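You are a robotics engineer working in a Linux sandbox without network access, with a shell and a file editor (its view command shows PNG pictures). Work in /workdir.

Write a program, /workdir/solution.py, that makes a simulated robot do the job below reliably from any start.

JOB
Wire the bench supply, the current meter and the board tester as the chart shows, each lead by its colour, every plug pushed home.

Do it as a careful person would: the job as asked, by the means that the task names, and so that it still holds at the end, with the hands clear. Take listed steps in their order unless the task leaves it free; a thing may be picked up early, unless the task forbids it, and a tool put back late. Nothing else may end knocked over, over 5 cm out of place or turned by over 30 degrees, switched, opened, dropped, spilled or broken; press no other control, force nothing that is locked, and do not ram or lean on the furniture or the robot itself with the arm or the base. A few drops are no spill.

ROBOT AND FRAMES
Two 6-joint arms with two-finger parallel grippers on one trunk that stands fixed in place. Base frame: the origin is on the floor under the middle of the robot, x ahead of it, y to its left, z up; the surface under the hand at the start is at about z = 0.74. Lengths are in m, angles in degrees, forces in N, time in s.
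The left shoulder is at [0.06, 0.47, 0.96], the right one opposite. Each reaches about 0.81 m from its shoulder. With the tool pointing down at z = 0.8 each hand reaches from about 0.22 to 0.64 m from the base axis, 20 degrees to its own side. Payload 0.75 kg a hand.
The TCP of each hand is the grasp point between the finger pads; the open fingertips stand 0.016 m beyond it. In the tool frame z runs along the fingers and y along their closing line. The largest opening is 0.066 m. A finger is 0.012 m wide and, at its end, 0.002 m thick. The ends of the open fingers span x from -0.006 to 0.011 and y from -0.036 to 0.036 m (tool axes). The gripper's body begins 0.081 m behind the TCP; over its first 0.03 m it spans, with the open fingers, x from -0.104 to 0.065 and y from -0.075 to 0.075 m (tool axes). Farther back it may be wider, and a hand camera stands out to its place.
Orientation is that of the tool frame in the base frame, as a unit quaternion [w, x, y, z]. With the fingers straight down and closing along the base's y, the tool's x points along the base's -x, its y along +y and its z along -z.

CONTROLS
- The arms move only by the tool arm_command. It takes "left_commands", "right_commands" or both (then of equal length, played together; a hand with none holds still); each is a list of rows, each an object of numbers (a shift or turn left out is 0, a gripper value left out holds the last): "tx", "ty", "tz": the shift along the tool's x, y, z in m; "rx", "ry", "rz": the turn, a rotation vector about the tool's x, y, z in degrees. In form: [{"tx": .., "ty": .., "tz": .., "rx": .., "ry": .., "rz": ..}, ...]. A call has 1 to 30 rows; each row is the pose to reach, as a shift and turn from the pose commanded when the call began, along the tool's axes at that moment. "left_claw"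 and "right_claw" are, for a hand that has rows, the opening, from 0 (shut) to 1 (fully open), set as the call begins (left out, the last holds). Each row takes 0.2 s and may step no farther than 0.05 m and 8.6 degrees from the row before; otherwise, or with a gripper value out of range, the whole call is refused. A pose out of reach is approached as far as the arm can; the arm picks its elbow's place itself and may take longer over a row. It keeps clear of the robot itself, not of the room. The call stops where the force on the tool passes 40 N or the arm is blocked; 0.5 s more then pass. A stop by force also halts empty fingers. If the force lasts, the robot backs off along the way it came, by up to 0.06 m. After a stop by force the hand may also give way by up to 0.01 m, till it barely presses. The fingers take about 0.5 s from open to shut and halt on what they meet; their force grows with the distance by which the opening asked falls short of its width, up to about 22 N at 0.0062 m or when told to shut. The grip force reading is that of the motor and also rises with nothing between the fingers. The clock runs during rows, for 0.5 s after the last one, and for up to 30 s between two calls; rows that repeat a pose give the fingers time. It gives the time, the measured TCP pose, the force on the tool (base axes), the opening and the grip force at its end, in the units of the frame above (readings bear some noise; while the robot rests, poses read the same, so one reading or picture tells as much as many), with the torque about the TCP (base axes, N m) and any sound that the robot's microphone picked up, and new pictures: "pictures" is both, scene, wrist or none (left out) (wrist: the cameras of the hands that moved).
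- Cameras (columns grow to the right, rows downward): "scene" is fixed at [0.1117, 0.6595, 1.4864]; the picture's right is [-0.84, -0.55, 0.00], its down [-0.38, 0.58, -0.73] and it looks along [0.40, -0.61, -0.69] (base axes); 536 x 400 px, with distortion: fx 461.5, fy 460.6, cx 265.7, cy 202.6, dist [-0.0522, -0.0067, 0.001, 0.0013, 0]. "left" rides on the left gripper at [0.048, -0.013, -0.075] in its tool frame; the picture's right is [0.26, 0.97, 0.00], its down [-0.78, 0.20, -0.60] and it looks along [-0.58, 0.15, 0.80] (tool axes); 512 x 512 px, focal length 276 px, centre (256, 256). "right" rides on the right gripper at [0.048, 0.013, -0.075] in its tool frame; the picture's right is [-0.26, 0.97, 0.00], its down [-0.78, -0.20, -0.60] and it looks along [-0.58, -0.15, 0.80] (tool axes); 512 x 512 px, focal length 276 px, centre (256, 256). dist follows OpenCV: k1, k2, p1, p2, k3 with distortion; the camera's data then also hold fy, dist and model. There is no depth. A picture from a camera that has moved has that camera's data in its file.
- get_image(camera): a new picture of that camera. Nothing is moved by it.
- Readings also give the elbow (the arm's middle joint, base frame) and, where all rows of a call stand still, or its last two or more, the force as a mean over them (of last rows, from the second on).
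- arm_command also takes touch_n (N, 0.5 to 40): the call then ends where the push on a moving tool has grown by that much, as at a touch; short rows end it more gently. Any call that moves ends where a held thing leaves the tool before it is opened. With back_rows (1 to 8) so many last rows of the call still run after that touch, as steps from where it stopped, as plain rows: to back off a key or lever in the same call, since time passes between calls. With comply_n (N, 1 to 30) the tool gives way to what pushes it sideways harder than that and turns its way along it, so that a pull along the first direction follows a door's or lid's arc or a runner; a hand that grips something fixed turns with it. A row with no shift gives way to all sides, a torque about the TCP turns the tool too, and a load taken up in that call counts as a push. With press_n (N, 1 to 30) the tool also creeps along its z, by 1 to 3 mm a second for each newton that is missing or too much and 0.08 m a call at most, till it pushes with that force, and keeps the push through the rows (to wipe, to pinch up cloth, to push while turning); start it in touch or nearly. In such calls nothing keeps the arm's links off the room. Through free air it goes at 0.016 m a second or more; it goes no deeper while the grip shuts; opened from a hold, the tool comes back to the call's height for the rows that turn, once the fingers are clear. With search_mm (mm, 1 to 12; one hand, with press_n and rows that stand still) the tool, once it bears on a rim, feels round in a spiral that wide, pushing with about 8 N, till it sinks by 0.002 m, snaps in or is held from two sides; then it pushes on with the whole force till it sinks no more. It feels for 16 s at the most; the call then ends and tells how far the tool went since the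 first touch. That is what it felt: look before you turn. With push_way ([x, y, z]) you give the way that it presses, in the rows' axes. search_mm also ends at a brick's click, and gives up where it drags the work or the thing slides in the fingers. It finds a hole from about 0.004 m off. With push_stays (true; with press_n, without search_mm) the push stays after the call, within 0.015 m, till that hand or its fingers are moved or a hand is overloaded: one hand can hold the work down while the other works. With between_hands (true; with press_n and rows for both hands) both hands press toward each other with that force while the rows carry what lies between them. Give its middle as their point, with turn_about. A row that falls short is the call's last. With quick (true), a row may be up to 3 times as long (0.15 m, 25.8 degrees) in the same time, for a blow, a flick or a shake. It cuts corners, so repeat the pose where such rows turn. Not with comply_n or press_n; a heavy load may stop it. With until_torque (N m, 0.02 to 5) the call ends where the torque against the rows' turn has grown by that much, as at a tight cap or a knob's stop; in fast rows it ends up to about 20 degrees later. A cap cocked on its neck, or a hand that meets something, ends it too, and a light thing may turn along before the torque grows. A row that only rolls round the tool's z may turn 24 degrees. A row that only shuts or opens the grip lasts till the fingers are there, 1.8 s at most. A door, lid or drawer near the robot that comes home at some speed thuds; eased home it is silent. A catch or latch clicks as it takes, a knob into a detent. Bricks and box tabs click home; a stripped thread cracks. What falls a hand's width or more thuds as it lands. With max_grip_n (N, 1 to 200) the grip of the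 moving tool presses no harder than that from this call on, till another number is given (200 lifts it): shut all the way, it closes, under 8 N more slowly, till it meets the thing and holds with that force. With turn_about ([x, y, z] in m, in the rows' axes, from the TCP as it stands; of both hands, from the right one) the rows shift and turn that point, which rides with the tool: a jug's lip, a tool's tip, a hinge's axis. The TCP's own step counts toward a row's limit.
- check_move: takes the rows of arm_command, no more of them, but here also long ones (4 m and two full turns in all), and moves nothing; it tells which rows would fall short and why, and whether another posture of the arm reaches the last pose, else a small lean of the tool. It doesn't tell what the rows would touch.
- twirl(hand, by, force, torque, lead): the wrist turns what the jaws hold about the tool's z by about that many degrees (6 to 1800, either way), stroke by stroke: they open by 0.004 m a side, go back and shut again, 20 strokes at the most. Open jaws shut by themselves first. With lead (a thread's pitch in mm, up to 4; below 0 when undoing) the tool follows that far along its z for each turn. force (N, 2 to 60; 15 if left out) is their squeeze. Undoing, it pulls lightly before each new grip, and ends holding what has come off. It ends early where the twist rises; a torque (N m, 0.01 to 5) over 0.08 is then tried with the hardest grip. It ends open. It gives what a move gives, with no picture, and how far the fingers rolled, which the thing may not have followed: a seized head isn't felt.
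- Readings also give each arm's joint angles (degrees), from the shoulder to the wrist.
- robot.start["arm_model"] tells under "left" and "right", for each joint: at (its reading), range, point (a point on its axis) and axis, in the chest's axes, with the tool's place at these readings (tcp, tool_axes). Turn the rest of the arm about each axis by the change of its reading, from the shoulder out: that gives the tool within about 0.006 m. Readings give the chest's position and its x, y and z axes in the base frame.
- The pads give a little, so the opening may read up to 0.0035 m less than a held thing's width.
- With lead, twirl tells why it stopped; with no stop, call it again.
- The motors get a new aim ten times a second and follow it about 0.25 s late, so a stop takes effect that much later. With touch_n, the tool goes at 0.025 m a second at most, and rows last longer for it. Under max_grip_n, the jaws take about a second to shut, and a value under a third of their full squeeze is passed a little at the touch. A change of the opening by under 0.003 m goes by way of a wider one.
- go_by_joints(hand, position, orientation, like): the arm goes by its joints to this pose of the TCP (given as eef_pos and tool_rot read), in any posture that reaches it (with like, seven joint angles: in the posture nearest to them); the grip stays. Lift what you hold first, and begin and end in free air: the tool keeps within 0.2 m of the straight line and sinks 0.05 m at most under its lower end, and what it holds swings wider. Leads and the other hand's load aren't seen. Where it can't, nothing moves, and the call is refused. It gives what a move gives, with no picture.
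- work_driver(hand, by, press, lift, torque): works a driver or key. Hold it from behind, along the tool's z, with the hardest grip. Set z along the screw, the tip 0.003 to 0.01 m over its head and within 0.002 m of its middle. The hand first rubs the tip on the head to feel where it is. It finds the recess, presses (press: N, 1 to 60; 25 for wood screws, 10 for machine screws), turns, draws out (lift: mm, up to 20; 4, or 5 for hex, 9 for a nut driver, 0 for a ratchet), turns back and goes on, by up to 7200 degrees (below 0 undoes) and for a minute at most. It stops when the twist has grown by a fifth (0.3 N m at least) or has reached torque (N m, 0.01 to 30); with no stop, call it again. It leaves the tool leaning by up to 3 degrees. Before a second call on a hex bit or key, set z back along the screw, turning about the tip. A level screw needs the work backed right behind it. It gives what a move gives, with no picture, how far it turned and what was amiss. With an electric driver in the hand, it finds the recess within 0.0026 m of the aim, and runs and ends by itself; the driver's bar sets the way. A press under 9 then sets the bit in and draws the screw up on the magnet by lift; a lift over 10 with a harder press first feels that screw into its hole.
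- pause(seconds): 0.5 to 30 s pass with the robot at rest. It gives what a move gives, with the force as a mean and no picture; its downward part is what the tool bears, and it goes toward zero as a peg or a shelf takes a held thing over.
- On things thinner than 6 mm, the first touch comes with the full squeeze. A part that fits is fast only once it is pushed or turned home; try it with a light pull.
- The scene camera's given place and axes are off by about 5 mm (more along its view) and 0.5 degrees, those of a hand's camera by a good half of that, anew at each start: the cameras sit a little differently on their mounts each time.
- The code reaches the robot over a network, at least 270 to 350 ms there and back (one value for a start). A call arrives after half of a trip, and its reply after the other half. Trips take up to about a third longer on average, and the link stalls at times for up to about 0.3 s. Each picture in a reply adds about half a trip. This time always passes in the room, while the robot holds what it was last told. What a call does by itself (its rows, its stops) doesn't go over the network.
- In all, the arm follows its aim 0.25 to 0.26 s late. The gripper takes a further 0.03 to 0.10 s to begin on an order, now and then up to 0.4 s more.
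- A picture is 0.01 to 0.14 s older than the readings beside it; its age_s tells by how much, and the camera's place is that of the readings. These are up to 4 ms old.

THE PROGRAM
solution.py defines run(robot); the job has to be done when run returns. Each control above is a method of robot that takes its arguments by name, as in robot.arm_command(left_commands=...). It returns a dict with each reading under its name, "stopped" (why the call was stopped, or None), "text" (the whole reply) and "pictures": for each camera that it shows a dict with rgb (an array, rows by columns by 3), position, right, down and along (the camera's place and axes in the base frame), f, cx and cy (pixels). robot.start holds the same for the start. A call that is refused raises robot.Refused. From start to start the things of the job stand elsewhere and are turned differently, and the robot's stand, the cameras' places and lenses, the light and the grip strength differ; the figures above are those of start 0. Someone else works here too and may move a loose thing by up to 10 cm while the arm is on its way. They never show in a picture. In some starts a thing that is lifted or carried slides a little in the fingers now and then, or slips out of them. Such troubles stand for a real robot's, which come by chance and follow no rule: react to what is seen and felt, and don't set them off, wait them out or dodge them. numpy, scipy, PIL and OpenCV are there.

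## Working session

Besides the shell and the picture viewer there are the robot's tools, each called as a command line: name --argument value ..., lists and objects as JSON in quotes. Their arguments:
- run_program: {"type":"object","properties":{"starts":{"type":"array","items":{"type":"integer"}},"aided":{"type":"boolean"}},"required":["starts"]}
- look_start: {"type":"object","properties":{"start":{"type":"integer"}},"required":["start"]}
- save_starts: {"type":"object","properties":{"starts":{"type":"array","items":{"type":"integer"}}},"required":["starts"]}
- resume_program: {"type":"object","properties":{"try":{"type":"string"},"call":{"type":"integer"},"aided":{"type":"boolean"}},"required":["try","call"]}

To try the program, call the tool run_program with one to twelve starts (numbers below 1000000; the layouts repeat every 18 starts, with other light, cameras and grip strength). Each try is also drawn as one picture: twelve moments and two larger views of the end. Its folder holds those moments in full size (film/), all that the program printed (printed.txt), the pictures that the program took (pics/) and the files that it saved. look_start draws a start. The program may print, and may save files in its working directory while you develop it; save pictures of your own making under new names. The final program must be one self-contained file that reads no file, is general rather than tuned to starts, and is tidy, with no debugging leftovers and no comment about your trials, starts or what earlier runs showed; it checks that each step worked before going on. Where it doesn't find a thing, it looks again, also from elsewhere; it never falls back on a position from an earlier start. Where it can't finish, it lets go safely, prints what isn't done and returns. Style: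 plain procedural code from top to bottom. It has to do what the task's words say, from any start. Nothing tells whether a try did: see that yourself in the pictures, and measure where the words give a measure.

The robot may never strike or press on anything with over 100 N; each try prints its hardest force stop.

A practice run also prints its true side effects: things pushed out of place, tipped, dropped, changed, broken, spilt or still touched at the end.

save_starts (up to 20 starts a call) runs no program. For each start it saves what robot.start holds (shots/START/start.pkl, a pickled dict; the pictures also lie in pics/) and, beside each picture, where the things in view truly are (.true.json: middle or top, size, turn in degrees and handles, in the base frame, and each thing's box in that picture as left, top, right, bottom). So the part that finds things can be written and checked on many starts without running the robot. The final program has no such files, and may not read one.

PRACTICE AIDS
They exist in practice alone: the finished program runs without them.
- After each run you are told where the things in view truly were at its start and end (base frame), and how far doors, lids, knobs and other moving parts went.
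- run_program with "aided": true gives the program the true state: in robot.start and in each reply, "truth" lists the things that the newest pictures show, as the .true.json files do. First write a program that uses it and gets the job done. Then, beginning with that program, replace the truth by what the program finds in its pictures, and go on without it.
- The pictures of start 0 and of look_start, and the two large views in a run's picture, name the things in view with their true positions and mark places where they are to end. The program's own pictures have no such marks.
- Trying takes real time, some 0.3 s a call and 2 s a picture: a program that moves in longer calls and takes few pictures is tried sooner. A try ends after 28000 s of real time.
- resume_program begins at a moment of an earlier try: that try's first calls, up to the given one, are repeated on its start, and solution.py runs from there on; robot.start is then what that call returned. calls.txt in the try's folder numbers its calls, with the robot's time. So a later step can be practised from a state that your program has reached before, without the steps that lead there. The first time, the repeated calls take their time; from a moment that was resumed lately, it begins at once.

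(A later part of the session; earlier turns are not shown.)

```bash
cd /workdir; cat parts/60_plugs.py parts/62_plan.py
```

```text
# ---------------------------------------------------------------- seeing plugs

def plug_size(lead):
    """The length of the metal, and the body's width and height."""
    metal, body, _ = PLUGS[lead]
    return metal[0][0] * MM, 2 * body[1][1] * MM, 2 * body[1][2] * MM


def plug_parts(lead):
    """Corner points of the metal, the body, the boot and a stub of cable."""
    end = PLUGS[lead][2][-1][0]
    return [np.array([(x, a * y, b * z) for x, w, h, cut in sections for y, z in ((w, h - cut), (w - cut, h))
                      for a in (-1, 1) for b in (-1, 1)]) * MM
            for sections in PLUGS[lead] + [[(end, 2, 2, 1), (end - 8, 2.5, 2.5, 1)]]]


def plug_outline(lead, view, local, metal):
    """The visible silhouette of a plug whose pose in the camera's frame is local, with its metal or without."""
    parts = plug_parts(lead)
    pixels = [project(view, place(local, part)).astype(np.float32) for part in parts]
    hulls = [cv2.convexHull(p, returnPoints=False)[:, 0] for p in pixels]
    spacing = max(0.7 * MM, 1.5 * local[0][2] / view.focal)
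    from_behind = invert(local)[0][0] < 0
    rows = []
    for index in (0, 1, 2) if metal else (1, 2):
        corners = parts[index][hulls[index]]
        outline = np.vstack([segment(a, b, spacing, TINT[lead] if index else (0, 0, 0))
                             for a, b in zip(corners, np.roll(corners, -1, axis=0))
                             if np.linalg.norm(b - a) > 0.3 * spacing] or [np.zeros((0, 9))])
        for other in {0, 1, 2, 3} - {index, 0 if from_behind else None}:
            if (index, other) != (0, 1) or from_behind:
                border = pixels[other][hulls[other]]
                side = np.roll(border, -1, axis=0) - border
                offset = project(view, place(local, outline[:, :3]))[:, None] - border
                inward = (side[:, 0] * offset[..., 1] - side[:, 1] * offset[..., 0]) / np.hypot(*side.T)
                outline = outline[inward.min(axis=1) < -1]
        rows.append(outline)
    return np.vstack(rows)


def fit_plug(lead, view, camera, prior, spread, starts, metal=False, pivot=MIDDLE, fine_starts=()):
    """The best fit of a plug's outline from several starts: shifts along it in mm and tilts about the pivot.

    Fine starts are shifted upward instead, and look for near edges only, which keeps parallel ones apart.
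    """
    def outline_of(_, local):
        return plug_outline(lead, view, shifted(local, -pivot), metal) - np.r_[pivot, np.zeros(6)]

    prior = shifted(prior, pivot)
    scale = view.focal / np.linalg.norm(prior[0] - camera[0]) * MM
    trials = [([along * MM, 0, 0], tilt, (2 + 2 * scale, 2 + scale, 3, 2, 2)) for along, tilt in starts]
    trials += [([0, 0, rise * MM], tilt, (3, 2, 2)) for rise, tilt in fine_starts]
    fits = [fit_pose([view], [camera], compose(prior, (shift, about_y(tilt))), outline_of, spread, reaches, prior)
            for shift, tilt, reaches in trials]
    most = max(fit.count for fit in fits)
    best = max(fits, key=lambda fit: fit.share * min(fit.count, 0.8 * most))
    best.pose = shifted(best.pose, -pivot)
    return best


def top_view(job, view):
    """The picture laid flat on the table at 1 mm a cell, relative to the table's own colour.

    Gives it with the cells that show the table or what lies on it, and the place of cell (0, 0).
    What lies about is noted in the job's map of clutter.
    """
    camera = camera_of(job, view)
    free = (view.clear > 3).astype(np.uint8)
    for corners in obstacles(job)[1:]:
        local = place(invert(camera), corners)
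        if local[:, 2].max() > 0.01:
            fill_hull(free, project(view, local), 0)
    first = int(np.clip((camera[0][1] - AREA_CORNER[1]) / MM - 400, 0, AREA_CELLS[1] - 800))
    origin = AREA_CORNER + (0, first * MM)
    x, y = np.meshgrid(origin[0] + np.arange(AREA_CELLS[0]) * MM, origin[1] + np.arange(800) * MM, indexing="ij")
    points = np.dstack([x, y, np.full_like(x, job.table + 5.5 * MM)])
    local = place(invert(camera), points)
    pixels = project(view, local)
    distance = np.linalg.norm(local, axis=2)
    valid = (sample(free, pixels) > 0) & (camera[0][2] - job.table > 0.4 * distance) & (distance < 0.45)
    image = sample(view.image, pixels) + 4
    if valid.sum() < 500:
        return image, valid & False, origin
    light = image[valid].min(axis=1)
    image /= np.median(image[valid][light >= np.percentile(light, 60)], axis=0)
    clutter = 1 - likeness("table", image, valid) + likeness("white", image, valid)
    job.clutter[:, first:first + 800][valid] = clutter[valid]
    return image, valid, origin


def likeness(lead, image, valid):
    """How much each cell of a top view looks like this lead, or like the bare table, from 0 to 1.

    The white lead has the table's colour: for it, this marks the thin shadow along its edges.
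    """
    red, green, blue = np.moveaxis(image, 2, 0)
    most, least = image.max(axis=2), image.min(axis=2)
    value = np.minimum((least - 0.35) / 0.1, (least / most - 0.7) / 0.1)
    if lead == "red":
        value = ((red - np.maximum(green, blue)) / most - 0.25) / 0.2
    elif lead == "yellow":
        value = ((np.minimum(red, green) - blue) / most - 0.3) / 0.2
    elif lead == "blue":
        value = ((blue - red) / most - 0.25) / 0.2
    elif lead == "black":
        value = np.minimum((0.58 - most) / 0.15, (0.2 - most + least) / 0.08)
    elif lead == "white":
        green = cv2.GaussianBlur(green, (0, 0), 0.7)
        dip = cv2.morphologyEx(green, cv2.MORPH_BLACKHAT, cv2.getStructuringElement(cv2.MORPH_ELLIPSE, (7, 7)))
        plain = cv2.erode(np.uint8(valid & (least > 0.2) & (least > 0.73 * most)), np.ones((5, 5)))
        value = (dip / green - 0.008) / 0.025 * plain
    return np.where(valid, np.clip(value, 0, 1), 0).astype(np.float32)


def shape_tests(lead, image, valid):
    """The cells that may be a plug's middle, and tests: a map, probes in the plug's frame and the mean needed."""
    paint, table = likeness(lead, image, valid), likeness("table", image, valid)
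    body = [(x, y) for x in (-23, -18, -13, -8, -4) for y in (-4, 0, 4)]
    if lead == "white":
        rim = cv2.dilate(paint, np.ones((3, 3)))
        middles = (cv2.blur(table - paint, (9, 9)) > 0.75) & (cv2.blur(paint, (35, 35)) > 0.1)
        return middles, [(table - paint, body, 0.95), (rim, [(x, y) for x in (-23, -14, -5) for y in (-10, 10)], 0.9),
                         (rim, [(x, y) for x in (-35, -41, -47) for y in (-4, 4)], 0.8),
                         (cv2.dilate(rim, np.ones((7, 7))), [(5, -6), (6, 0), (5, 6)], 1),
                         (1 - paint, [(18, -4), (18, 4), (-40, -12), (-40, 12), (-14, -19), (-14, 19)], 0.9)]
    paint = cv2.blur(paint, (2, 2), anchor=(0, 0))
    # Unlike the edge of some larger thing, a plug has the bare table on both sides.
    bare = np.clip((image.min(axis=2) - 0.65) / 0.15, 0, 1) if lead == "black" else table
    bare = cv2.dilate(cv2.blur(np.where(valid, bare, 0.3), (5, 5)), np.ones((11, 11)))
    flanks = [(0.7 + 0.3 * bare, [(x, y) for x in (-28, -20, -12)], 1) for y in (-20, 20)]
    return cv2.blur(paint, (7, 7)) > 0.75, [
        (paint, body, 1), (paint, [(-31, 0), (-35, 0), (-39, 0), (-43, 0)], 0.7),
        (1 - paint, [(7, -4), (7, 4), (9, 0), (13, 0)], 0.9),
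        (1 - paint, [(x, y) for x in (-22, -14, -6) for y in (-13, 13)] + [(-37, -8), (-37, 8)], 0.9),
        (np.where(valid, table, 0.6), [(x, y) for x in (-40, -25, -10, 5) for y in (-19, 19)], 0.7), *flanks]


def plug_guesses(job, lead, image, valid, origin):
    """Rough poses at which a top view shows something with the colour and shape of this lead's plug."""
    middles, tests = shape_tests(lead, image, valid)
    seeds = np.argwhere(middles[::2, ::2]) * 2
    yaws = np.arange(0, 360, 7.5)
    turns = np.array([about_z(yaw)[:2, :2] for yaw in yaws])
    score = np.ones((len(seeds), len(yaws)))
    for values, probes, needed in tests:
        offsets = np.round(np.einsum("yij,pj->ypi", turns, np.add(probes, (14, 0)))).astype(int) + 60
        cells = seeds[:, None, None] + offsets
        mean = np.pad(values, 60)[cells[..., 0], cells[..., 1]].mean(axis=2)
        score *= np.minimum(mean / needed, 0.9 + 0.1 * mean)
        seeds, score = seeds[score.max(axis=1) > 0.5], score[score.max(axis=1) > 0.5]
    guesses = []
    while len(seeds) and score.max() > 0.5 and len(guesses) < 7:
        seed, yaw = np.unravel_index(score.argmax(), score.shape)
        position = np.r_[origin + seeds[seed] * MM, job.table + plug_size(lead)[2] / 2]
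        guesses.append((float(score.max()), shifted((position, about_z(yaws[yaw])), -MIDDLE)))
        alike = np.cos(np.radians(yaws - yaws[yaw])) > 0
        score[np.outer(np.linalg.norm(seeds - seeds[seed], axis=1) < 16, alike)] = 0
    return guesses


def apart(a, b):
    """The distance between the middles of two plugs."""
    return np.linalg.norm(place(a, MIDDLE) - place(b, MIDDLE))


def on_edge(plug):
    """Whether a plug stands on its narrow side, as only the flat one can."""
    return bool(abs(plug[1][2, 1]) > 0.7)


def level(job, lead, plug, roll=0):
    """The plug's pose on the table, without the small tilts that a fit leaves; roll is 90 for one on its edge."""
    middle = np.r_[place(plug, MIDDLE)[:2], job.table + plug_size(lead)[1 if roll else 2] / 2]
    return shifted((middle, about_z(heading(plug[1])) @ turn([roll, 0, 0])), -MIDDLE)


def evenness(lead, view, camera, pose):
    """1 where the top of a plug at this pose has one even shade, falling to 0.7 where it is patterned."""
    _, width, height = plug_size(lead)
    top = np.array([(x * MM, width / 2, share * height) if on_edge(pose) else (x * MM, share * width, height / 2)
                    for x in range(-23, -3, 2) for share in np.linspace(-0.25, 0.25, 5)])
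    shade = sample(view.image, project(view, place(compose(invert(camera), pose), top))).mean(axis=1)
    dark, light = np.percentile(shade, (10, 90))
    return float(np.clip(1.15 - 1.5 * (light - dark) / (light + 1), 0.7, 1))


def find_plugs(job, view, lead, flat=None, expected=None):
    """The plugs of this lead that the picture shows lying on the table, the surest first."""
    camera, usb = camera_of(job, view), lead == "white"
    guesses = plug_guesses(job, lead, *(flat or top_view(job, view))) + ([(0.8, expected)] if expected else [])
    fits = []
    for score, pose in guesses:
        for roll in (0, 90) if usb else (0,):
            fit = fit_plug(lead, view, camera, level(job, lead, pose, roll), (4, 4, 1, 1, 2, 8),
                           ((0, 0), (-4, 0), (4, 0)), usb)
            sureness = fit.share * score * (evenness(lead, view, camera, fit.pose) if usb else 1)
            if fit.count > 25 and sureness > 0.48:
                fits.append(SimpleNamespace(pose=level(job, lead, fit.pose, roll), sureness=sureness))
    return distinct(fits)


def cable_beside(job, view, lead, plug):
    """Whether a cable runs along a plug: beside a lone plug the table only gets lighter, out of its shadow."""
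    _, width, height = plug_size(lead)
    lines = np.array([[(x * MM, side * (width / 2 + y * MM), 2 * MM - height / 2) for y in np.arange(2, 10, 0.5)]
                      for side in (-1, 1) for x in range(-19, -4)])
    pixels = project(view, place(compose(invert(camera_of(job, view)), plug), lines))
    shade = np.log(sample(view.image, pixels) + 8)
    dips = (np.maximum.accumulate(shade, axis=1) - shade).max(axis=(1, 2))
    dips *= sample(view.clear, pixels).min(axis=1) > 1
    return np.median(dips.reshape(2, -1), axis=1).max() > 0.13


def distinct(plugs):
    """The surest sighting of each plug, the surest first."""
    found = []
    for plug in sorted(plugs, key=lambda plug: -plug.sureness):
        if all(apart(plug.pose, other.pose) > 0.02 for other in found):
            found.append(plug)
    return found


# ---------------------------------------------------------------- keeping clear

def block(ranges):
    return np.array([(x, y, z) for x in ranges[0] for y in ranges[1] for z in ranges[2]]) * MM


def case_corners(name):
    half = BOXES[name][1] / 2 / MM + 2
    return block(((0, 120), (-half, half), (-44, 28)))


def socket_pose(job, lead, name):
    return shifted(job.boxes[name], [0, BOXES[name][2][lead], 0])


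def obstacles(job, spared=None):
    """The corners of the deck, the instruments and the plugs that sit in them."""
    things = [block(DECK)] + [place(pose, case_corners(name)) for name, pose in job.boxes.items()]
    things += [place(socket_pose(job, *socket), block(((-50, 0), (-8, 8), (-6, 6))))
               for socket in job.filled if socket != spared]
    return np.array(things)


def hand_parts(gap):
    return finger_parts(gap) + [block(ranges) for ranges in HAND_BLOCKS]


def clearance(pose, parts, things):
    """At least how far the convex parts, carried at this pose, stay from all the things."""
    ways = block([(-1, 0, 1)] * 3)
    ways = np.vstack([ways, ways @ pose[1].T, np.cross(ways[:, None], pose[1].T).reshape(-1, 3)])
    lengths = np.linalg.norm(ways, axis=1)
    ways = (ways[lengths > 1e-6] / lengths[lengths > 1e-6, None]).T
    nearest = np.array([(place(pose, part) @ ways).min(axis=0) for part in parts])
    return (nearest[:, None] - (things @ ways).max(axis=1)).max(axis=2).min()


def lowest(pose, parts):
    return place(pose, np.vstack(parts))[:, 2].min()


def feasible(job, hand, pose, gap, margin, spared=None):
    return (reachable(joints_for(job.arms[hand], pose))
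            and clearance(pose, hand_parts(gap), obstacles(job, spared)) > margin)


def raised(pose, rise):
    return pose[0] + rise * UP, pose[1]


def route(job, hand, goal, parts):
    """Joint angles that lead to the goal joints clear of everything, as low and as straight as may be."""
    arm, things, start = job.arms[hand], obstacles(job), joints_now(job, hand)
    ends = [true_pose(arm, start), true_pose(arm, goal)]
    margin = min([0.012] + [clearance(pose, parts, things) - 0.002 for pose in ends])
    floor = min([job.table + 0.04] + [lowest(pose, parts) - 0.004 for pose in ends])
    detours = [[joints_for(arm, (np.array([0.35, y, job.table + 0.14]), tool_axes(0, 10)))]
               for y in ((ends[0][0][1] + ends[1][0][1]) / 2, 0.22 * SIDE[hand])]
    for detour in [[]] + detours:
        for height in job.table + np.array([0, 0.075, 0.1, 0.13, 0.17]):
            stops = [joints_for(arm, raised(pose, max(0, height - pose[0][2]))) for pose in ends]
            stops = [start, stops[0], *detour, stops[1], goal]
            path = [joints for a, b in zip(stops, stops[1:]) if np.abs(a - b).max() > 0.01
                    for joints in glide(hand, a, b)]
            poses = [true_pose(arm, joints) for joints in path]
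            if (all(reachable(joints, 6) for joints in path) and all(lowest(pose, parts) > floor for pose in poses)
                    and all(clearance(pose, parts, things) > margin for pose in poses)):
                return path or [goal]
    return None


def travel(job, hand, pose, gap=None, picture=False, load=()):
    """Takes the hand, with the parts in load, to a true pose by a clear way; tells whether it got there."""
    arm = job.arms[hand]
    if not arm.aim_known:
        take_aim(job, hand)
    goal = joints_for(arm, pose)
    path = route(job, hand, goal, hand_parts(max(gap or 0, gap_now(job, hand))) + list(load))
    if path is None:
        return False
    leads = np.linspace(arm.aim - joints_now(job, hand), aim_for(job, hand, goal) - goal, len(path) + 1)[1:]
    path = list(path + leads)
    return send(job, hand, path + path[-1:] * 2, gap, picture) and arrived(job, hand, pose)


# ---------------------------------------------------------------- choosing grips

def grip_pose(lead, pitch, roll=0, depth=None):
    """The tool's pose in a plug's frame: the fingertips are just behind the shoulder, depth below the axis."""
    _, width, height = plug_size(lead)
    axes = tool_axes(0, pitch, roll)
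    tips = np.vstack(finger_parts(width, [FINGER[0][[0, 1, 3, 5]]])) @ axes.T
    rise = -(depth or height / 2) - tips[:, 2].min()
    return np.array([-5.5 * MM - tips[:, 0].max(), -rise * np.tan(np.radians(roll)), rise]), axes


def grip_frame(grip):
    """The plug's axes once it has rolled to lie flat against the pads."""
    return np.c_[(1, 0, 0), grip[1][:, 1], np.cross((1, 0, 0), grip[1][:, 1])]


def approach_gap(lead):
    return plug_size(lead)[1] + 8 * MM


def over_plug(plug, grip, rise, back=0.0):
    """The tool's pose on its way down to a grip."""
    return compose(shifted(plug, grip_frame(grip) @ (-back, 0, rise)), grip)


def hover_pose(plug, grip):
    return over_plug(plug, grip, 0.05, 0.015)


def can_grip(job, hand, lead, plug, grip, margin):
    return all(feasible(job, hand, pose, approach_gap(lead), margin)
               for pose in (compose(plug, grip), over_plug(plug, grip, 0.016), hover_pose(plug, grip)))


def line_up(job, socket, roll, grip, back):
    """The tool's pose that holds a plug on its socket's axis, so far short of home."""
    return compose(compose(socket_pose(job, *socket), (np.array([-back, 0, 0]), turn([roll, 0, 0]))), grip)


def insertion_roll(job, hand, socket, grip):
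    """The cost and the roll about its axis with which this hand best pushes a plug home, or None."""
    options = []
    for roll in (0,) if socket[0] == "white" else (0, -10, 10, -20, 20):
        poses = [line_up(job, socket, roll, grip, back) for back in (-0.002, 0.05, 0.1)]
        if all(feasible(job, hand, pose, approach_gap(socket[0]), 0, socket) for pose in poses):
            joints = np.array([joints_for(job.arms[hand], pose) for pose in poses])
            cramped = max(0, 50 - joints[:, 2].min()) / 5 + max(0, 20 - joints[:, 4].min()) / 4
            options.append((abs(roll) / 10 + cramped, roll))
    return min(options, default=None)


def direct_grip(job, socket, plug):
    """The hand and the grip that take this plug from the table straight into the socket, or None."""
    lead, options = socket[0], []
    for hand in HANDS:
        for pitch in (30, 35, 25, 40, 20):
            insertion = insertion_roll(job, hand, socket, grip_pose(lead, pitch))
            for roll in (0, -6, 6, -12, 12, -18, 18)[:5 if lead == "white" else 7] if insertion else ():
                grip = grip_pose(lead, pitch, roll)
                if can_grip(job, hand, lead, plug, grip, 0.006):
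                    cost = insertion[0] + abs(pitch - 30) / 5 + abs(roll) / 2
                    options.append(SimpleNamespace(cost=cost, hand=hand, grip=grip, direct=True))
                    break
    return min(options, key=lambda option: option.cost, default=None)


def lifting_grip(job, socket, plug, shallow):
    """The hand and the grip that at least lift this plug, or None; a shallow grip stays above the cables."""
    lead = socket[0]
    hands = sorted(HANDS, key=lambda hand: -SIDE[hand] * (plug[0][1] + socket_pose(job, *socket)[0][1]))
    steepest = 16 if lead == "white" else 36
    for margin in (0.006, 0.003):
        for roll in sorted(range(-steepest, steepest + 1, 4), key=abs):
            depth = plug_size(lead)[2] / 2 - shallow * np.interp(abs(roll), (12, 24), (5.5, 2)) * MM
            for hand in hands:
                for pitch in (15, 5, 25, 35, -10, 45):
                    grip = grip_pose(lead, pitch, roll, depth)
                    if can_grip(job, hand, lead, plug, grip, margin):
                        return SimpleNamespace(hand=hand, grip=grip, direct=False)
    return None
```

```bash
cd /workdir; cat parts/70_search.py parts/80_work.py
```

```text
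# ---------------------------------------------------------------- getting to know the bench

def park(job, hand):
    return travel(job, hand, (np.array([0.28, 0.38 * SIDE[hand], job.table + 0.24]), tool_axes(0, 0)))


def use(job, hand):
    """Only one arm works over the bench at a time; the other one waits at its side."""
    if job.busy not in (hand, None):
        park(job, job.busy)
    job.busy = hand


def look_from(job, hand, pose, gap, margin=0.008):
    """A picture from this pose, or None where the hand cannot go there."""
    if not feasible(job, hand, pose, gap, margin):
        return None
    use(job, hand)
    return look(job, hand) if travel(job, hand, pose, gap, picture=True) else None


def learn_arm(job, hand):
    """Looks at the instruments from many sides to calibrate this arm; tells whether it saw enough of them."""
    side, views = SIDE[hand], []
    for x, y, yaw in ((0.36, 0.16, 10), (0.38, 0.02, -5), (0.33, 0.28, 0), (0.3, 0.1, -15), (0.3, 0.2, 25)):
        if len(views) < 2 or not all(times_sighted(job, hand, name) for name in NEAR_BOXES[hand]):
            pose = np.array([x, y * side, job.table + 0.19]), tool_axes(yaw * side, 35)
            views += filter(None, [look_from(job, hand, pose, OPEN_GAP)])
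            if len(views) > 1 and calibrate_mount(job.arms[hand], views):
                job.sightings = [sighting for sighting in job.sightings if sighting.hand != hand]
                for view in views:
                    learn_from(job, view)
    for name, aside, back, rise, yaw, pitch in CLOSE_LOOKS:
        box = job.boxes.get(name or NEAR_BOXES[hand][0])
        if box:
            position = place(box, np.array([0, aside * side, rise])) - back * box[1] @ about_z(yaw * side)[:, 0]
            position -= max(0, box[1][:, 0] @ (position - box[0]) + 0.075 * (yaw != 0)) * box[1][:, 0]
            for step in range(6):
                pose = position + step * np.array([-0.01, 0.01 * side, 0]), box[1] @ tool_axes(yaw * side, pitch)
                view = look_from(job, hand, pose, OPEN_GAP)
                if view:
                    learn_from(job, view)
                    break
    return all(times_sighted(job, hand, name) >= 2 for name in NEAR_BOXES[hand])


def survey(job, leads, needed):
    """Looks over the table for the loose plugs of these leads, and on from elsewhere for those of the needed ones.

    A plug that is not seen again, as when a cable lies on it, is taken to be where it was.
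    """
    seen = {lead: [SimpleNamespace(pose=pose, sureness=0.65) for pose in job.lying[lead]] for lead in leads}
    near = pose_now(job, job.busy)[0][1]
    for spots, wanted in zip(SURVEY_SPOTS, (leads, needed, needed)):
        for x, y, height, yaw in sorted(spots, key=lambda spot: abs(spot[1] - near)):
            missing = any(sum(plug.sureness > 0.7 for plug in seen[lead]) < len(open_sockets(job, lead))
                          for lead in wanted)
            pose = np.array([x, y, job.table + height]), tool_axes(yaw, 0)
            view = missing and look_from(job, "left" if y > 0 else "right", pose, OPEN_GAP)
            if view:
                flat = top_view(job, view)
                for lead in [lead for lead in leads if open_sockets(job, lead)]:
                    plugs = [plug for plug in find_plugs(job, view, lead, flat) if in_work_area(job, plug.pose)]
                    for plug in plugs:
                        plug.sureness *= 0.7 ** sum(kind == lead and apart(pose, plug.pose) < 0.03
                                                    for kind, pose in job.mistaken)
                    seen[lead] = distinct(seen[lead] + plugs)
    for lead in leads:
        job.lying[lead] = [level(job, lead, plug.pose) for plug in seen[lead][:len(open_sockets(job, lead))]]


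def in_work_area(job, plug):
    """On the table between the robot and the instruments, or beside them."""
    middle = place(plug, MIDDLE)
    return 0.18 < middle[0] < max(box[0][0] for box in job.boxes.values()) + 0.08 and abs(middle[1]) < 0.52


def sockets_of(lead):
    """The two sockets that the chart joins with this lead, from left to right."""
    return [(lead, name) for name in BOXES if lead in BOXES[name][2]]


def open_sockets(job, lead):
    return [socket for socket in sockets_of(lead) if socket not in job.filled]


# ---------------------------------------------------------------- picking up and putting down

def look_again(job, plan, lead, plug):
    """Hovers over the place where a plug was seen and gives its pose now, or None where it is gone."""
    view = look_from(job, plan.hand, hover_pose(plug, plan.grip), approach_gap(lead), 0.002)
    found = find_plugs(job, view, lead, expected=plug) if view else []
    best = max(found, key=lambda fit: fit.sureness - 3 * apart(fit.pose, plug), default=None)
    return best.pose if best and apart(best.pose, plug) < 0.12 else None


def holding(job, hand, lead):
    return -4 * MM < gap_now(job, hand) - plug_size(lead)[1] < 1.5 * MM


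def load_of(job, hand, lead):
    return [place(job.arms[hand].held, part) for part in plug_parts(lead)]


def let_go(job, hand, lead):
    """Opens the fingers a little and draws them away from the plug."""
    set_gap(job, hand, approach_gap(lead) + 2 * MM)
    job.arms[hand].held = None
    position, axes = pose_now(job, hand)
    upward = UP - axes[2, 1] * axes[:, 1]
    go(job, hand, (position + 0.032 * upward - 0.012 * axes[:, 2], axes), stride=0.02)


def close_on(job, hand, lead, plug, grip):
    """Shuts the fingers on a plug and notes its pose in the tool's frame; tells whether they hold it."""
    if not (set_gap(job, hand, 0.0) and holding(job, hand, lead)):
        return False
    position = compose(invert(plug), pose_now(job, hand))[0] @ grip_frame(grip) * (1, 0, 1)
    job.arms[hand].held = invert((position, grip_frame(grip).T @ grip[1]))
    return True


def pick_up(job, hand, lead, plug, grip):
    """Comes down on a plug that the hand hovers over, looks once more, grips and lifts it."""
    above = over_plug(plug, grip, 0.016)
    if not (go(job, hand, above, stride=0.015) and settle(job, hand, above[0], 0.8 * MM)):
        return False
    view = look(job, hand)
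    fit = fit_plug(lead, view, camera_of(job, view), plug, (3, 2, 1, 1, 2, 4), ((0, 0),), lead == "white")
    plug = level(job, lead, fit.pose)
    return (fit.share > 0.4 and go(job, hand, over_plug(plug, grip, -2 * MM), stride=0.006)
            and close_on(job, hand, lead, plug, grip)
            and go(job, hand, hover_pose(plug, grip), stride=0.02) and holding(job, hand, lead))


def carry(job, hand, lead, pose, rise, picture=False):
    """Takes the held plug over this tool pose and lowers it there; tells whether it is still held."""
    return (travel(job, hand, raised(pose, rise), load=load_of(job, hand, lead))
            and go(job, hand, pose, picture=picture, stride=0.015) and holding(job, hand, lead))


def measure_held(job, hand, lead):
    """Finds the plug's pose in the fingers with the hand camera; tells whether it could be made out."""
    arm, view = job.arms[hand], look(job, hand)
    fine_starts = [(rise, tilt) for rise in (0, -1, 1) for tilt in range(-12, 13, 4)]
    for spread, starts, enough in (
            ((1.5, 0.5, 1, 2, 10, 1.5), [(0, tilt) for tilt in (0, -10, 10)], 0.7),
            ((4, 0.5, 3, 5, 25, 2), [(along, tilt) for along in (0, -6, 6) for tilt in (0, -15, 15, -35, 35)], 0.5)):
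        fit = fit_plug(lead, view, arm.mount, arm.held, spread, starts, lead == "white", PINCH, fine_starts)
        if fit.share > enough and fit.count > 30:
            arm.held = fit.pose
            return True
    return False


def nudge(job, lead, plug, backward):
    """Draws the fingertips across a plug: one on its edge tips over, one in a tight place comes out of it.

    Gives the pose at which it should lie then, or None where the fingers cannot get at it.
    """
    middle, yaw = place(plug, MIDDLE) * (1, 1, 0), heading(plug[1]) % 180 - 90
    height, stroke = (11.5 * MM, 12 * MM) if on_edge(plug) else (2 * MM, 45 * MM)
    way = about_z(yaw)[:, 0] * (1 if (middle[0] < 0.33) != (backward and on_edge(plug)) else -1)
    for run_up in np.array([20, 16, 13, 10, 7, 4, 1]) * MM:
        for hand in sorted(HANDS, key=lambda hand: -SIDE[hand] * middle[1]):
            for pitch in (10, 25, -10, -25):
                axes = tool_axes(yaw, pitch)
                start = middle - run_up * way - axes @ FINGER[0][:2].mean(axis=0), axes
                start = raised(start, job.table + height - lowest(start, finger_parts(NUDGE_GAP)))
                end = start[0] + (run_up + stroke) * way, axes
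                stops = [raised(start, 0.04), start, end, raised(end, 0.04)]
                if all(feasible(job, hand, stop, NUDGE_GAP, 1 * MM) for stop in stops):
                    use(job, hand)
                    if travel(job, hand, stops[0], NUDGE_GAP):
                        for stop in stops[1:]:
                            go(job, hand, stop, stride=0.008)
                    return level(job, lead, (plug[0] + stroke * way, plug[1]))
    return None


def tow(job, lead, plug):
    """Pulls a plug into the open by its cable; gives the pose at which it should lie then, or None."""
    pull = np.array([np.clip(0.33 - plug[0][0], -0.07, 0.07), 0, 0])
    for back in np.arange(0.03, 0.1, 0.01):
        stub = shifted(level(job, lead, plug), (-back, 0, 0))
        for hand in sorted(HANDS, key=lambda hand: -SIDE[hand] * stub[0][1]):
            for grip in [grip_pose(lead, pitch, roll) for roll in (0, -12, 12) for pitch in (15, 30, 45, 0)]:
                goal = stub[0] + pull, stub[1]
                if all(can_grip(job, hand, lead, pose, grip, 0.002) for pose in (stub, goal)):
                    use(job, hand)
                    if travel(job, hand, hover_pose(stub, grip), approach_gap(lead)):
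                        if go(job, hand, over_plug(stub, grip, -2 * MM), stride=0.008) and set_gap(job, hand, 0.0):
                            go(job, hand, over_plug(goal, grip, 6 * MM), stride=0.008)
                        let_go(job, hand, lead)
                    return level(job, lead, (plug[0] + pull, plug[1]))
    return None


def outward(socket):
    """1 for a lead's left socket, -1 for its right one."""
    return 1 if socket == sockets_of(socket[0])[0] else -1


def apron_edge(job):
    """The loops of the plugged leads come to rest between this x and the instruments."""
    return min(box[0][0] for box in job.boxes.values()) - APRON


def spots_before(job, socket, near):
    """Costs and poses for a plug on the table between y = near and its socket, within reach of its other end."""
    lead, front = socket[0], socket_pose(job, *socket)[0]
    anchors = [socket_pose(job, *other)[0] for other in sockets_of(lead) if other != socket and other in job.filled]
    return [(8 * abs(y - front[1]) + 6 * abs(y - near) + 8 * abs(x - front[0] + 0.11),
             level(job, lead, (np.array([x, y, 0]), about_z(yaw * outward(socket)))))
            for x in front[0] - np.arange(0.08, 0.21, 0.015)
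            for y in np.arange(min(near, front[1]) - 0.08, max(near, front[1]) + 0.08, 0.02)
            if all(np.hypot(*(anchor[:2] - (x, y))) < np.linalg.norm(anchor - front) + 0.05 for anchor in anchors)
            for yaw in (0, 30, 60, 85)]


def spots_aside(job, socket, near):
    """Costs and poses for a plug off the apron, best a little outward of y = near, which keeps its lead straight."""
    side, edge = outward(socket), apron_edge(job)
    return [(50 * abs(step - 0.025) + 10 * abs(edge - 0.03 - x),
             level(job, socket[0], (np.array([x, near + side * step, 0]), about_z(90 * side))))
            for x in np.arange(edge - 0.01, 0.215, -0.006) for step in np.arange(-0.05, 0.1, 0.015)]


def crowding(job, plug):
    """How much already lies where this plug and the fingers beside it would be."""
    footprint = np.array([(x, y, 0) for x in range(-40, 17, 2) for y in range(-16, 17, 2)]) * MM
    cells = np.round((place(plug, footprint)[:, :2] - AREA_CORNER) / MM).astype(int)
    clutter = job.clutter[tuple(np.clip(cells, 0, np.subtract(AREA_CELLS, 1)).T)].mean()
    return clutter + sum(max(0, 0.5 - apart(plug, other) / 0.1) for poses in job.lying.values() for other in poses)


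def laying_pose(job, hand, lead, plug):
    """The tool's pose that lays the held plug on the table at this pose, or None where it cannot go there."""
    held = job.arms[hand].held
    fingers, parts = invert(held)[1][:, 2], load_of(job, hand, lead) + finger_parts(gap_now(job, hand))
    for roll in (0, -9, 9, -18, 18):
        axes = tool_axes(heading(plug[1]), np.clip(np.degrees(np.arctan2(fingers[0], -fingers[2])), -10, 45), roll)
        pose = place(plug, MIDDLE) - axes @ place(held, MIDDLE), axes
        pose = raised(pose, job.table + 1 * MM - lowest(pose, parts))
        if all(feasible(job, hand, raised(pose, rise), approach_gap(lead), 0.012) for rise in (0, 0.06)):
            return pose
    return None


def put_down(job, hand, socket, spots, origin=None):
    """Lays the held plug on the best of these spots; where its cable holds it back, at its origin or just below."""
    lead, options = socket[0], []
    for cost, plug in sorted(((cost + 25 * crowding(job, plug), plug) for cost, plug in spots), key=lambda s: s[0]):
        if len(options) < 15 and laying_pose(job, hand, lead, plug):
            plan = direct_grip(job, socket, plug)
            options.append((cost + (plan.cost / 2 if plan else 15), plug))
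    for plug in (min(options, key=lambda option: option[0], default=(0, origin))[1], origin, None):
        plug = plug or level(job, lead, compose(pose_now(job, hand), job.arms[hand].held))
        pose = holding(job, hand, lead) and laying_pose(job, hand, lead, plug)
        if pose and carry(job, hand, lead, pose, 0.06):
            job.lying[lead].append(plug)
            break
    let_go(job, hand, lead)


def take(job, socket, direct, wary):
    """Finds the loose plug that is meant for this socket and picks it up, trying anew after each mishap.

    With direct, it prefers a grip that can push the plug home. With wary, it takes a shallow one where a deep one
    might pinch another cable. Gives the plan that worked, or None.
    """
    lead, missed, surveys, hemmed = socket[0], 0, 0, False
    lost = len(job.lying[lead]) < len(open_sockets(job, lead))
    for attempt in range(14):
        if lost and surveys < 3:
            survey(job, [lead], [lead])
            surveys, lost = surveys + 1, False
        lying = job.lying[lead]
        if not lying:
            return None
        lying.sort(key=lambda pose: pose[0][1] * outward(socket))
        believed, shallow = lying.pop(), hemmed != (missed % 3 == 2)
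        plan = not on_edge(believed) and (direct and not shallow and direct_grip(job, socket, believed)
                                          or lifting_grip(job, socket, believed, shallow))
        if plan:
            plug = look_again(job, plan, lead, believed)
        else:
            plug = attempt < 8 and nudge(job, lead, believed, attempt % 4 > 1) or tow(job, lead, believed)
        if not plug:
            job.mistaken.append((lead, believed))
            lost = True
            continue
        lost = any(apart(pose, plug) < 0.02 for pose in lying)
        lying[:] = [pose for pose in lying if apart(pose, plug) > 0.02] + [plug]
        if lost or not plan or on_edge(plug) or apart(plug, believed) > 0.015:
            continue
        if wary and cable_beside(job, look(job, plan.hand), lead, plug):
            wary, hemmed = False, True
            continue
        if can_grip(job, plan.hand, lead, plug, plan.grip, 0.002):
            if pick_up(job, plan.hand, lead, plug, plan.grip):
                plan.origin = lying.pop()
                return plan
            let_go(job, plan.hand, lead)
        missed += 1
    return None


# ---------------------------------------------------------------- pushing home

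def push_lead(hand, joints, force):
    """By how much the aim of each joint must lead it for the tool to push with this force."""
    points, axes, pose = arm_chain(hand, joints)
    return np.degrees(np.cross(axes, pose[0] - points) @ force / STIFFNESS)


def push(job, hand, socket, home, run_up=()):
    """Moves the held plug along its socket's axis toward the tool pose home; gives how deep its tip got.

    The joints are soft and stick, so the run-up keeps them all moving one way and corrects their aim
    at each of its stops. The force then grows only as the tip gets in, till the plug snaps home or stalls.
    """
    arm, length, way = job.arms[hand], plug_size(socket[0])[0], socket_pose(job, *socket)[1][:, 0]
    tip, snaps = place(arm.held, np.array([length, 0, 0])), job.snaps

    def lag(depth):
        return place(home, tip) + (depth - length) * way - place(pose_now(job, hand), tip)

    def on_axis(depth):
        return joints_for(arm, (home[0] + (depth - length) * way, home[1]))

    def correction(shift):
        now = joints_now(job, hand)
        return with_position(hand, now, forward(hand, now)[0] + shift) - now

    down, up = slack(hand, on_axis(0))
    lead, trim = np.where(on_axis(0) > on_axis(-5 * MM), up, down), np.zeros(6)
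    for depth in run_up:
        if not send(job, hand, [on_axis(depth) + lead + trim] * 2):
            return -way @ lag(0)
        trim = np.clip(trim + 0.6 * correction(lag(depth)), -0.5, 0.5)
    depth, force, stalls = -way @ lag(0), 0.0, 0
    for _ in range(25):
        goal, snapped = on_axis(depth + 2.5 * MM), job.snaps > snaps
        aim = goal + lead + trim + push_lead(hand, goal, force * way) + 0.5 * correction(lag(0)[2] * UP)
        if not send(job, hand, [aim] * 2):
            break
        gain, depth = -way @ lag(0) - depth, -way @ lag(0)
        give = np.linalg.norm(forward(hand, goal + push_lead(hand, goal, 16 * way))[0] - forward(hand, goal)[0]) / 16
        most = min(np.interp(depth, (1 * MM, 3 * MM, 6 * MM), (2.5, 7, 16)), LONGEST_LEAD / give)
        stalls = stalls + 1 if gain < 0.3 * MM and force >= most - 0.5 else 0
        if snapped or stalls == 2 or depth > length + 4 * MM:
            break
        force = float(np.clip(force + 1.5 * (2 - gain / MM), 0, most))
    if arm.aim_known:
        now = joints_now(job, hand)
        send(job, hand, list(np.linspace(arm.aim, now + np.mean(slack(hand, now), axis=0), 6)[1:]))
    if job.snaps > snaps:
        job.snapped.add(socket)
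    return depth


def insert(job, hand, socket):
    """Carries the held plug to its socket and pushes it in; tells whether it sticks there."""
    lead, arm = socket[0], job.arms[hand]
    length, axis = plug_size(lead)[0], socket_pose(job, *socket)

    def lined_up(back):
        option = insertion_roll(job, hand, socket, invert(arm.held))
        return option and line_up(job, socket, option[1], invert(arm.held), back)

    if not (lined_up(0) and carry(job, hand, lead, lined_up(0.09), 0.02, picture=True)
            and measure_held(job, hand, lead)):
        return False
    for offset in np.array([(0, 0, 0), (0, 0, 0.7), (0, 0, -0.7)]) * MM:
        if not (lined_up(0) and go(job, hand, lined_up(length + 0.024), picture=True, stride=0.015)
                and holding(job, hand, lead)):
            return False
        measure_held(job, hand, lead)
        learn_from(job, look(job, hand))
        home = lined_up(0)
        if not home:
            return False
        push(job, hand, socket, (home[0] + offset, home[1]), np.array([-13, -8.5, -4.5, -1.5]) * MM)
        if socket in job.snapped or not holding(job, hand, lead):
            return socket in job.snapped
        measure_held(job, hand, lead)
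        seat = compose(invert(axis), compose(pose_now(job, hand), arm.held))
        if seat[0][0] + length > 5 * MM and np.linalg.norm(seat[0][1:]) < 2.5 * MM:
            return True
        position, axes = pose_now(job, hand)
        go(job, hand, (position - 0.025 * axis[1][:, 0], axes), stride=0.01)
    return False


# ---------------------------------------------------------------- checking

def fit_seated(job, view, socket):
    """The fit of a plug that sticks in this socket or hangs from its mouth; its pose is counted from home."""
    lead, name = socket
    camera, outline, tip = camera_of(job, view), front_outline(name), np.array([plug_size(lead)[0], 0, 0])
    front = fit_pose([view], [camera], job.boxes[name], lambda *_: outline, (0.7, 0.7, 0.4, 0.1, 0.1, 0.2), (3, 2, 2))
    home = shifted(front.pose, [0, BOXES[name][2][lead], 0])
    fit = fit_plug(lead, view, camera, home, (8, 0.4, 0.3, 2 if lead == "white" else 15, 2, 2),
                   [(-back, 0) for back in (0, 3, 6, 9, 12)], pivot=np.zeros(3))
    if fit.share < 0.5:
        hanging = fit_plug(lead, view, camera, shifted(compose(home, ((2 * MM, 0, 0), about_y(-20))), -tip),
                           (3, 1, 1, 10, 15, 10), [(0, tilt) for tilt in (-20, -10, 0, 10)], pivot=tip)
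        fit = hanging if hanging.share > 0.55 else fit
    fit.pose = compose(invert(home), fit.pose)
    return fit


def inspect(job, hand, socket):
    """The pose, counted from home, of the plug that sticks in this socket, or None where none is seen."""
    fits = []
    for yaw, pitch in ((-40, 15), (0, 20), (40, 20), (-40, 25), (-60, 30), (0, 35)):
        if len(fits) < 3 and all(fit.share < 0.55 for fit in fits):
            pose = compose(socket_pose(job, *socket), (MIDDLE, tool_axes(yaw * SIDE[hand], pitch)))
            view = look_from(job, hand, shifted(pose, [-0.008, 0, -0.062]), 0.04)
            fits += [fit_seated(job, view, socket)] if view else []
    best = max(fits, key=lambda fit: fit.share * (fit.count > 30), default=None)
    return best.pose if best and best.count > 30 and best.share > 0.42 else None


def grip_seated(job, hand, socket, seat):
    """Takes a fresh, deep grip on the plug that sticks in this socket; tells whether the fingers hold it."""
    lead, droop = socket[0], np.degrees(np.arcsin(seat[1][2, 0]))
    plug = compose(socket_pose(job, *socket), (seat[0], about_z(heading(seat[1])) @ about_y(-droop)))
    for roll in (0,) if lead == "white" else (0, -10, 10, -20, 20):
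        for pitch in (30, 35, 40, 45):
            grip = grip_pose(lead, pitch - droop, roll, 0.011)
            pose = over_plug(plug, grip, 0, 2 * MM)
            above = raised(shifted(pose, (0, 0, -0.012)), 0.025)
            if all(feasible(job, hand, stop, approach_gap(lead), 0.001, socket) for stop in (pose, above)):
                return (travel(job, hand, above, approach_gap(lead)) and go(job, hand, pose, stride=0.012)
                        and settle(job, hand, pose[0], 1 * MM) and close_on(job, hand, lead, plug, grip))
    return False


def make_fast(job, hand, socket):
    """Looks at a socket: a plug short of home is pushed on, one that hangs askew is taken out and laid down.

    Tells whether the plug was found home, with nothing to do.
    """
    lead, length = socket[0], plug_size(socket[0])[0]
    job.home.discard(socket)
    for attempt in range(4):
        seat = inspect(job, hand, socket)
        if not seat:
            job.filled.discard(socket)
            job.snapped.discard(socket)
            break
        job.filled.add(socket)
        back, way = -seat[0][0], socket_pose(job, *socket)[1][:, 0]
        if back < 1 * MM and (socket in job.snapped or attempt > 0):
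            job.home.add(socket)
            job.snapped.add(socket)
            return attempt == 0
        if grip_seated(job, hand, socket, seat):
            position, axes = pose_now(job, hand)
            if seat[1][0, 0] < np.cos(np.radians(8)) or back > length - 2 * MM:
                job.filled.discard(socket)
                job.snapped.discard(socket)
                go(job, hand, (position - 0.05 * way, axes), stride=0.01)
                put_down(job, hand, socket, spots_before(job, socket, position[1]))
                break
            push(job, hand, socket, (position + back * way, axes))
        let_go(job, hand, lead)
    return False


# ---------------------------------------------------------------- the job

def clear_apron(job, lead):
    """Moves a loose lead away from the instruments, where the loop of another one would come to trap it."""
    moved = False
    for socket in sockets_of(lead) if len(open_sockets(job, lead)) == 2 else ():
        plugs = sorted(job.lying[lead], key=lambda pose: pose[0][1] * outward(socket))
        if plugs and place(plugs[-1], MIDDLE)[0] > apron_edge(job) + 0.01:
            plan, moved = take(job, socket, False, True), True
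            if plan:
                put_down(job, plan.hand, socket, spots_aside(job, socket, plan.origin[0][1]), plan.origin)
    if moved:
        survey(job, list(PLUGS), [])


def plug_in(job, socket):
    """Brings a loose plug of this socket's lead home; one that is gripped awkwardly is first laid down anew."""
    lead = socket[0]
    for attempt in range(7):
        plan = socket not in job.filled and take(job, socket, True, attempt < 2)
        if not plan:
            return
        hand = plan.hand
        if not (plan.direct and insert(job, hand, socket)) and holding(job, hand, lead):
            put_down(job, hand, socket, spots_before(job, socket, pose_now(job, hand)[0][1]), plan.origin)
            continue
        let_go(job, hand, lead)
        if socket in job.snapped:
            job.filled.add(socket)
        else:
            make_fast(job, hand, socket)


def nearer_hand(job, socket):
    grip = grip_pose(socket[0], 30)
    return min(HANDS, key=lambda hand: (insertion_roll(job, hand, socket, grip) or (100,))[0]
               - SIDE[hand] * socket_pose(job, *socket)[0][1])


def wire(job):
    """Plugs in the leads, from the nearest to the instruments to the farthest, then checks every socket."""
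    survey(job, list(PLUGS), list(PLUGS))
    leads = sorted(PLUGS, key=lambda lead: -np.mean([pose[0][0] for pose in job.lying[lead]] or [0]))
    sockets = sorted((socket for lead in leads for socket in sockets_of(lead)),
                     key=lambda socket: socket_pose(job, *socket)[0][1])
    for _ in range(4):
        for rank, lead in enumerate(leads):
            if open_sockets(job, lead):
                for later in reversed(leads[rank + 1:]):
                    clear_apron(job, later)
                for socket in sorted(sockets_of(lead), key=lambda socket: socket[1] != "supply"):
                    plug_in(job, socket)
                survey(job, list(PLUGS), leads[rank + 1:rank + 2])
        if all([make_fast(job, nearer_hand(job, socket), socket) for socket in sockets]):
            return


def run(robot):
    job = new_job(robot)
    for hand in HANDS:
        park(job, hand)
    unsure = [hand for hand in HANDS if not learn_arm(job, hand)]
    if all(learn_arm(job, hand) for hand in unsure):
        wire(job)
    else:
        print("The three instruments could not all be made out.")
    park(job, job.busy)
    undone = [" at the ".join(socket) for lead in PLUGS for socket in sockets_of(lead) if socket not in job.home]
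    print("Not plugged home: " + ", ".join(undone) if undone else "All five leads are plugged home.")
```

```bash
cd /workdir; ls; ls tries 2>/dev/null | tail -30; cat dev/ev.py; cat dev/wrap.py; cat dev/build.py; cat dev/t60.py
```

```text
dev
parts
pics
runs
shots
solution.py
start0
v
"""ev.py RUN [a b]: events; uneventful plug_ins are folded"""
import sys,re
T=open(f'/workdir/runs/{sys.argv[1]}/events.txt').read().split('\n')
if len(sys.argv)>2:
    for l in T:
        if l and int(sys.argv[2])<=int(l.split()[0])<=int(sys.argv[3]): print(re.sub(r',74\d\.\d| t-?0\b| -> None(?=\s*$)','',l)[:150].rstrip())
    sys.exit()
blocks=[]
for l in T:
    if not l: continue
    if re.match(r'\d+ \S',l): blocks.append([])
    blocks[-1].append(l)
for b in blocks:
    head=b[0].split();code=''
    if head[1]=='learn_arm' and head[4]=='True' and len(b)==1: continue
    for l in b[1:]:
        w=l.split();res=l.split('->')[1].split()[0] if '->' in l else ''
        bad=res in('None','False')
        c={'look_again':'L','pick_up':'P','insert':'I','put_down':'D','survey':'S','inspect':'v','grip_seated':'G','push':'p','measure_held':'','lifting_grip':'F' if head[1]=='plug_in' or bad else '','close_on':'','direct_grip':'','make_fast':'','nudge':'N','tow':'T','cable_beside':'' if bad else 'H','take':''}.get(w[1],'?'+w[1])
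        if w[1]=='!': c={'snap':'*','pop':'<pop>','thud':'<thud>','route':'<route>','arrived':'<arr>'}.get(w[2],'<stop>' if 'force' in l else '<blocked>' if 'blocked' in l else '<left>')
        if w[1]=='measure_held' and bad: c='m'
        if w[1]=='close_on' and bad: c='c'
        code+=c+('-' if bad and c and c not in 'DS' else '')
    if head[1]=='make_fast' and code=='v' or head[1] in('clear_apron','plug_in','survey') and not code: continue
    print(head[0],{'plug_in':'','clear_apron':'~','make_fast':'?'}.get(head[1],head[1])+head[2][:10],code[:150],end=' | ')
print()


# ---- dev wrapper
import pickle as _pickle, traceback as _traceback, time as _time
class _Tap:
    def __init__(s, robot):
        s._r = robot; s.start = robot.start; s.Refused = robot.Refused; s.log = [dict(robot.start, call=('start', {}), tag='')]
    def __getattr__(s, name):
        f = getattr(s._r, name)
        def g(**kw):
            if len(s.log) > 1 and _JOB: s.log[-1]['aim'] = {h: a.aim.copy() for h, a in _JOB[0].arms.items()}
            try: r = f(**kw)
            except s.Refused as e:
                _EV.append(f'{len(s.log)} REFUSED {name} {e}'); raise
            e = dict(r, call=(name, kw), tag=_STACK[-1] if _STACK else '')
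            e['pictures'] = {k: dict(p, rgb=cv2.imencode('.png', p['rgb'])[1]) for k, p in r.get('pictures', {}).items()}
            if e['pictures'] and _JOB: e['state'] = _pickle.dumps(SimpleNamespace(arms=_JOB[0].arms, boxes=_JOB[0].boxes, table=_JOB[0].table, filled=_JOB[0].filled, lying=_JOB[0].lying, mistaken=_JOB[0].mistaken, snapped=_JOB[0].snapped))
            if r.get('stopped') or r.get('heard'): _EV.append(f"{len(s.log)} {'  '*len(_STACK)}! {r.get('heard') or ''} {r.get('stopped') or ''}")
            s.log.append(e)
            return r
        return g
_JOB, _EV, _STACK, _TAP, _FITS = [], [], [], [], []
def _fmt(x):
    if isinstance(x, tuple) and len(x) == 2 and isinstance(x[1], np.ndarray) and x[1].shape == (3, 3):
        return '(%.1f,%.1f,%.1f h%.0f t%.0f%s)' % (*(x[0] / MM), heading(x[1]), np.degrees(np.arcsin(np.clip(x[1][2, 0], -1, 1))), ' EDGE' * on_edge(x))
    if isinstance(x, (float, np.floating)): return '%.1f' % (x / MM)
    if isinstance(x, tuple) and isinstance(x[0], str): return '-'.join(x)
    if isinstance(x, list): return '[' + ' '.join(map(_fmt, x)) + ']'
    if isinstance(x, SimpleNamespace) and hasattr(x, 'grip'):
        return '%s p%.0f r%.0f %s' % (x.hand, np.degrees(np.arcsin(x.grip[1][0, 2])), np.degrees(np.arcsin(x.grip[1][2, 1])), 'direct' if x.direct else 'FETCH')
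    if isinstance(x, (SimpleNamespace, np.ndarray)): return ''
    return str(x)
def _trace(name, args=(), extra=None, quiet=False):
    f = globals()[name]
    def g(*a, **k):
        if quiet and _STACK[-1:] != ['take']: return f(*a, **k)
        n, at, nf = len(_TAP[0].log), len(_EV), len(_FITS)
        head = f"{n} {'  '*len(_STACK)}{name} {' '.join(_fmt(a[i]) for i in args)}"
        _EV.append(head); _STACK.append(name)
        before = a[0].arms[a[1]].held if name == 'measure_held' else None
        try: r = f(*a, **k)
        finally: _STACK.pop()
        fits = ' '.join('%d/%.2f' % x for x in _FITS[nf:][-4:]) if name in ('look_again', 'pick_up', 'measure_held', 'inspect') else ''
        _EV[at] = f"{head} -> {_fmt(r)} {fits} {extra(a, before) if extra else ''}"
        return r
    globals()[name] = g
def _held(a, before):
    m = compose(invert(shifted(before, PINCH)), shifted(a[0].arms[a[1]].held, PINCH))
    return f"{(m[0] / MM).round(1)} {turn_between(np.eye(3), m[1]).round(1)}"
_fit_plug = fit_plug
def fit_plug(*a, **k):
    r = _fit_plug(*a, **k); _FITS.append((r.count, r.share)); return r
for _n, _a in (('learn_arm', (1,)), ('look_again', (3,)), ('pick_up', ()), ('nudge', (2,)), ('tow', (2,)), ('cable_beside', ()), ('take', (1,)), ('clear_apron', (1,)), ('push', ()), ('insert', ()), ('inspect', (2,)),
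               ('grip_seated', ()), ('make_fast', (2,)), ('plug_in', (1,))): _trace(_n, _a)
_trace('survey', (1,), lambda a, _: ' '.join(_fmt(a[0].lying[l]) for l in a[1]))
_trace('measure_held', (), _held)
_trace('put_down', (), lambda a, _: _fmt(a[0].lying[a[2][0]][-1:]))
_trace('close_on', (), lambda a, _: 'gap %.1f off %s' % (gap_now(a[0], a[1]) / MM, ((compose(invert(a[3]), pose_now(a[0], a[1]))[0] - a[4][0]) / MM).round(1)))
_trace('direct_grip', quiet=True); _trace('lifting_grip', quiet=True)
def _moan(name):
    f = globals()[name]
    def g(*a, **k):
        r = f(*a, **k)
        if not r: _EV.append(f"{len(_TAP[0].log)} {'  '*len(_STACK)}! {name} failed {_fmt(a[2]) if name == 'arrived' else ''} at {_fmt(pose_now(a[0], a[1]))}")
        return r
    globals()[name] = g
_moan('route'); _moan('arrived')
_run, _new_job = run, new_job
def new_job(robot):
    _JOB[:] = [_new_job(robot)]
    return _JOB[0]
def run(robot):
    tap = _Tap(robot); _TAP[:] = [tap]
    try:
        _run(tap)
    except Exception:
        print(_traceback.format_exc()[-1500:])
    finally:
        open('events.txt', 'w').write('\n'.join(_EV) + '\n')
        if _JOB: tap.log[-1]['aim'] = {h: a.aim.copy() for h, a in _JOB[0].arms.items()}
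        _pickle.dump(tap.log, open('log.pkl', 'wb'))
        if _JOB:
            print('snapped', len(_JOB[0].snapped), 'calls', len(tap.log), 'cpu', round(_time.process_time()))
            _JOB[0].robot = _JOB[0].reply = None; _pickle.dump(_JOB[0], open('job.pkl', 'wb'))
"""build.py [final | script.py]: writes solution.py"""
import glob,sys
s=''.join(open(f).read() for f in sorted(glob.glob('/workdir/parts/*.py')))
if sys.argv[1:]!=['final']:
    for f in sys.argv[1:]: s+='\n\n'+open(f).read()
    s+=open('/workdir/dev/wrap.py').read()
compile(s,'solution.py','exec')
open('/workdir/solution.py','w').write(s)
from an import *
S=pickle.load(open('/tmp/whitelooks.pkl','rb'))[int(sys.argv[1])::2];out=[]
def lie(job,plug,roll):
    p=shifted((place(plug,MIDDLE),about_z(heading(plug[1]))@turn([roll,0,0])),-MIDDLE);return raised(p,job.table-lowest(p,plug_parts('white')[1:2]))
for run,i,kind,sock,put,seen,pose,r in S:
    job=pickle.loads(r['state']);h=hand_of(r);r['pictures'][h]['rgb']=cv2.imdecode(r['pictures'][h]['rgb'],1);v=view_of(job,r,h);cam=camera_of(job,v)
    F=[fit_plug('white',v,cam,lie(job,pose,roll),(4,4,1,6,2,8),((0,0),(-4,0),(4,0)),True) for roll in(0,-22,22,-45,45,-68,68,90)]
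    out.append((run,i,kind,sock,put,seen,v,cam,F))
pickle.dump(out,open(f'/tmp/whitefit{sys.argv[1]}.pkl','wb'))
```

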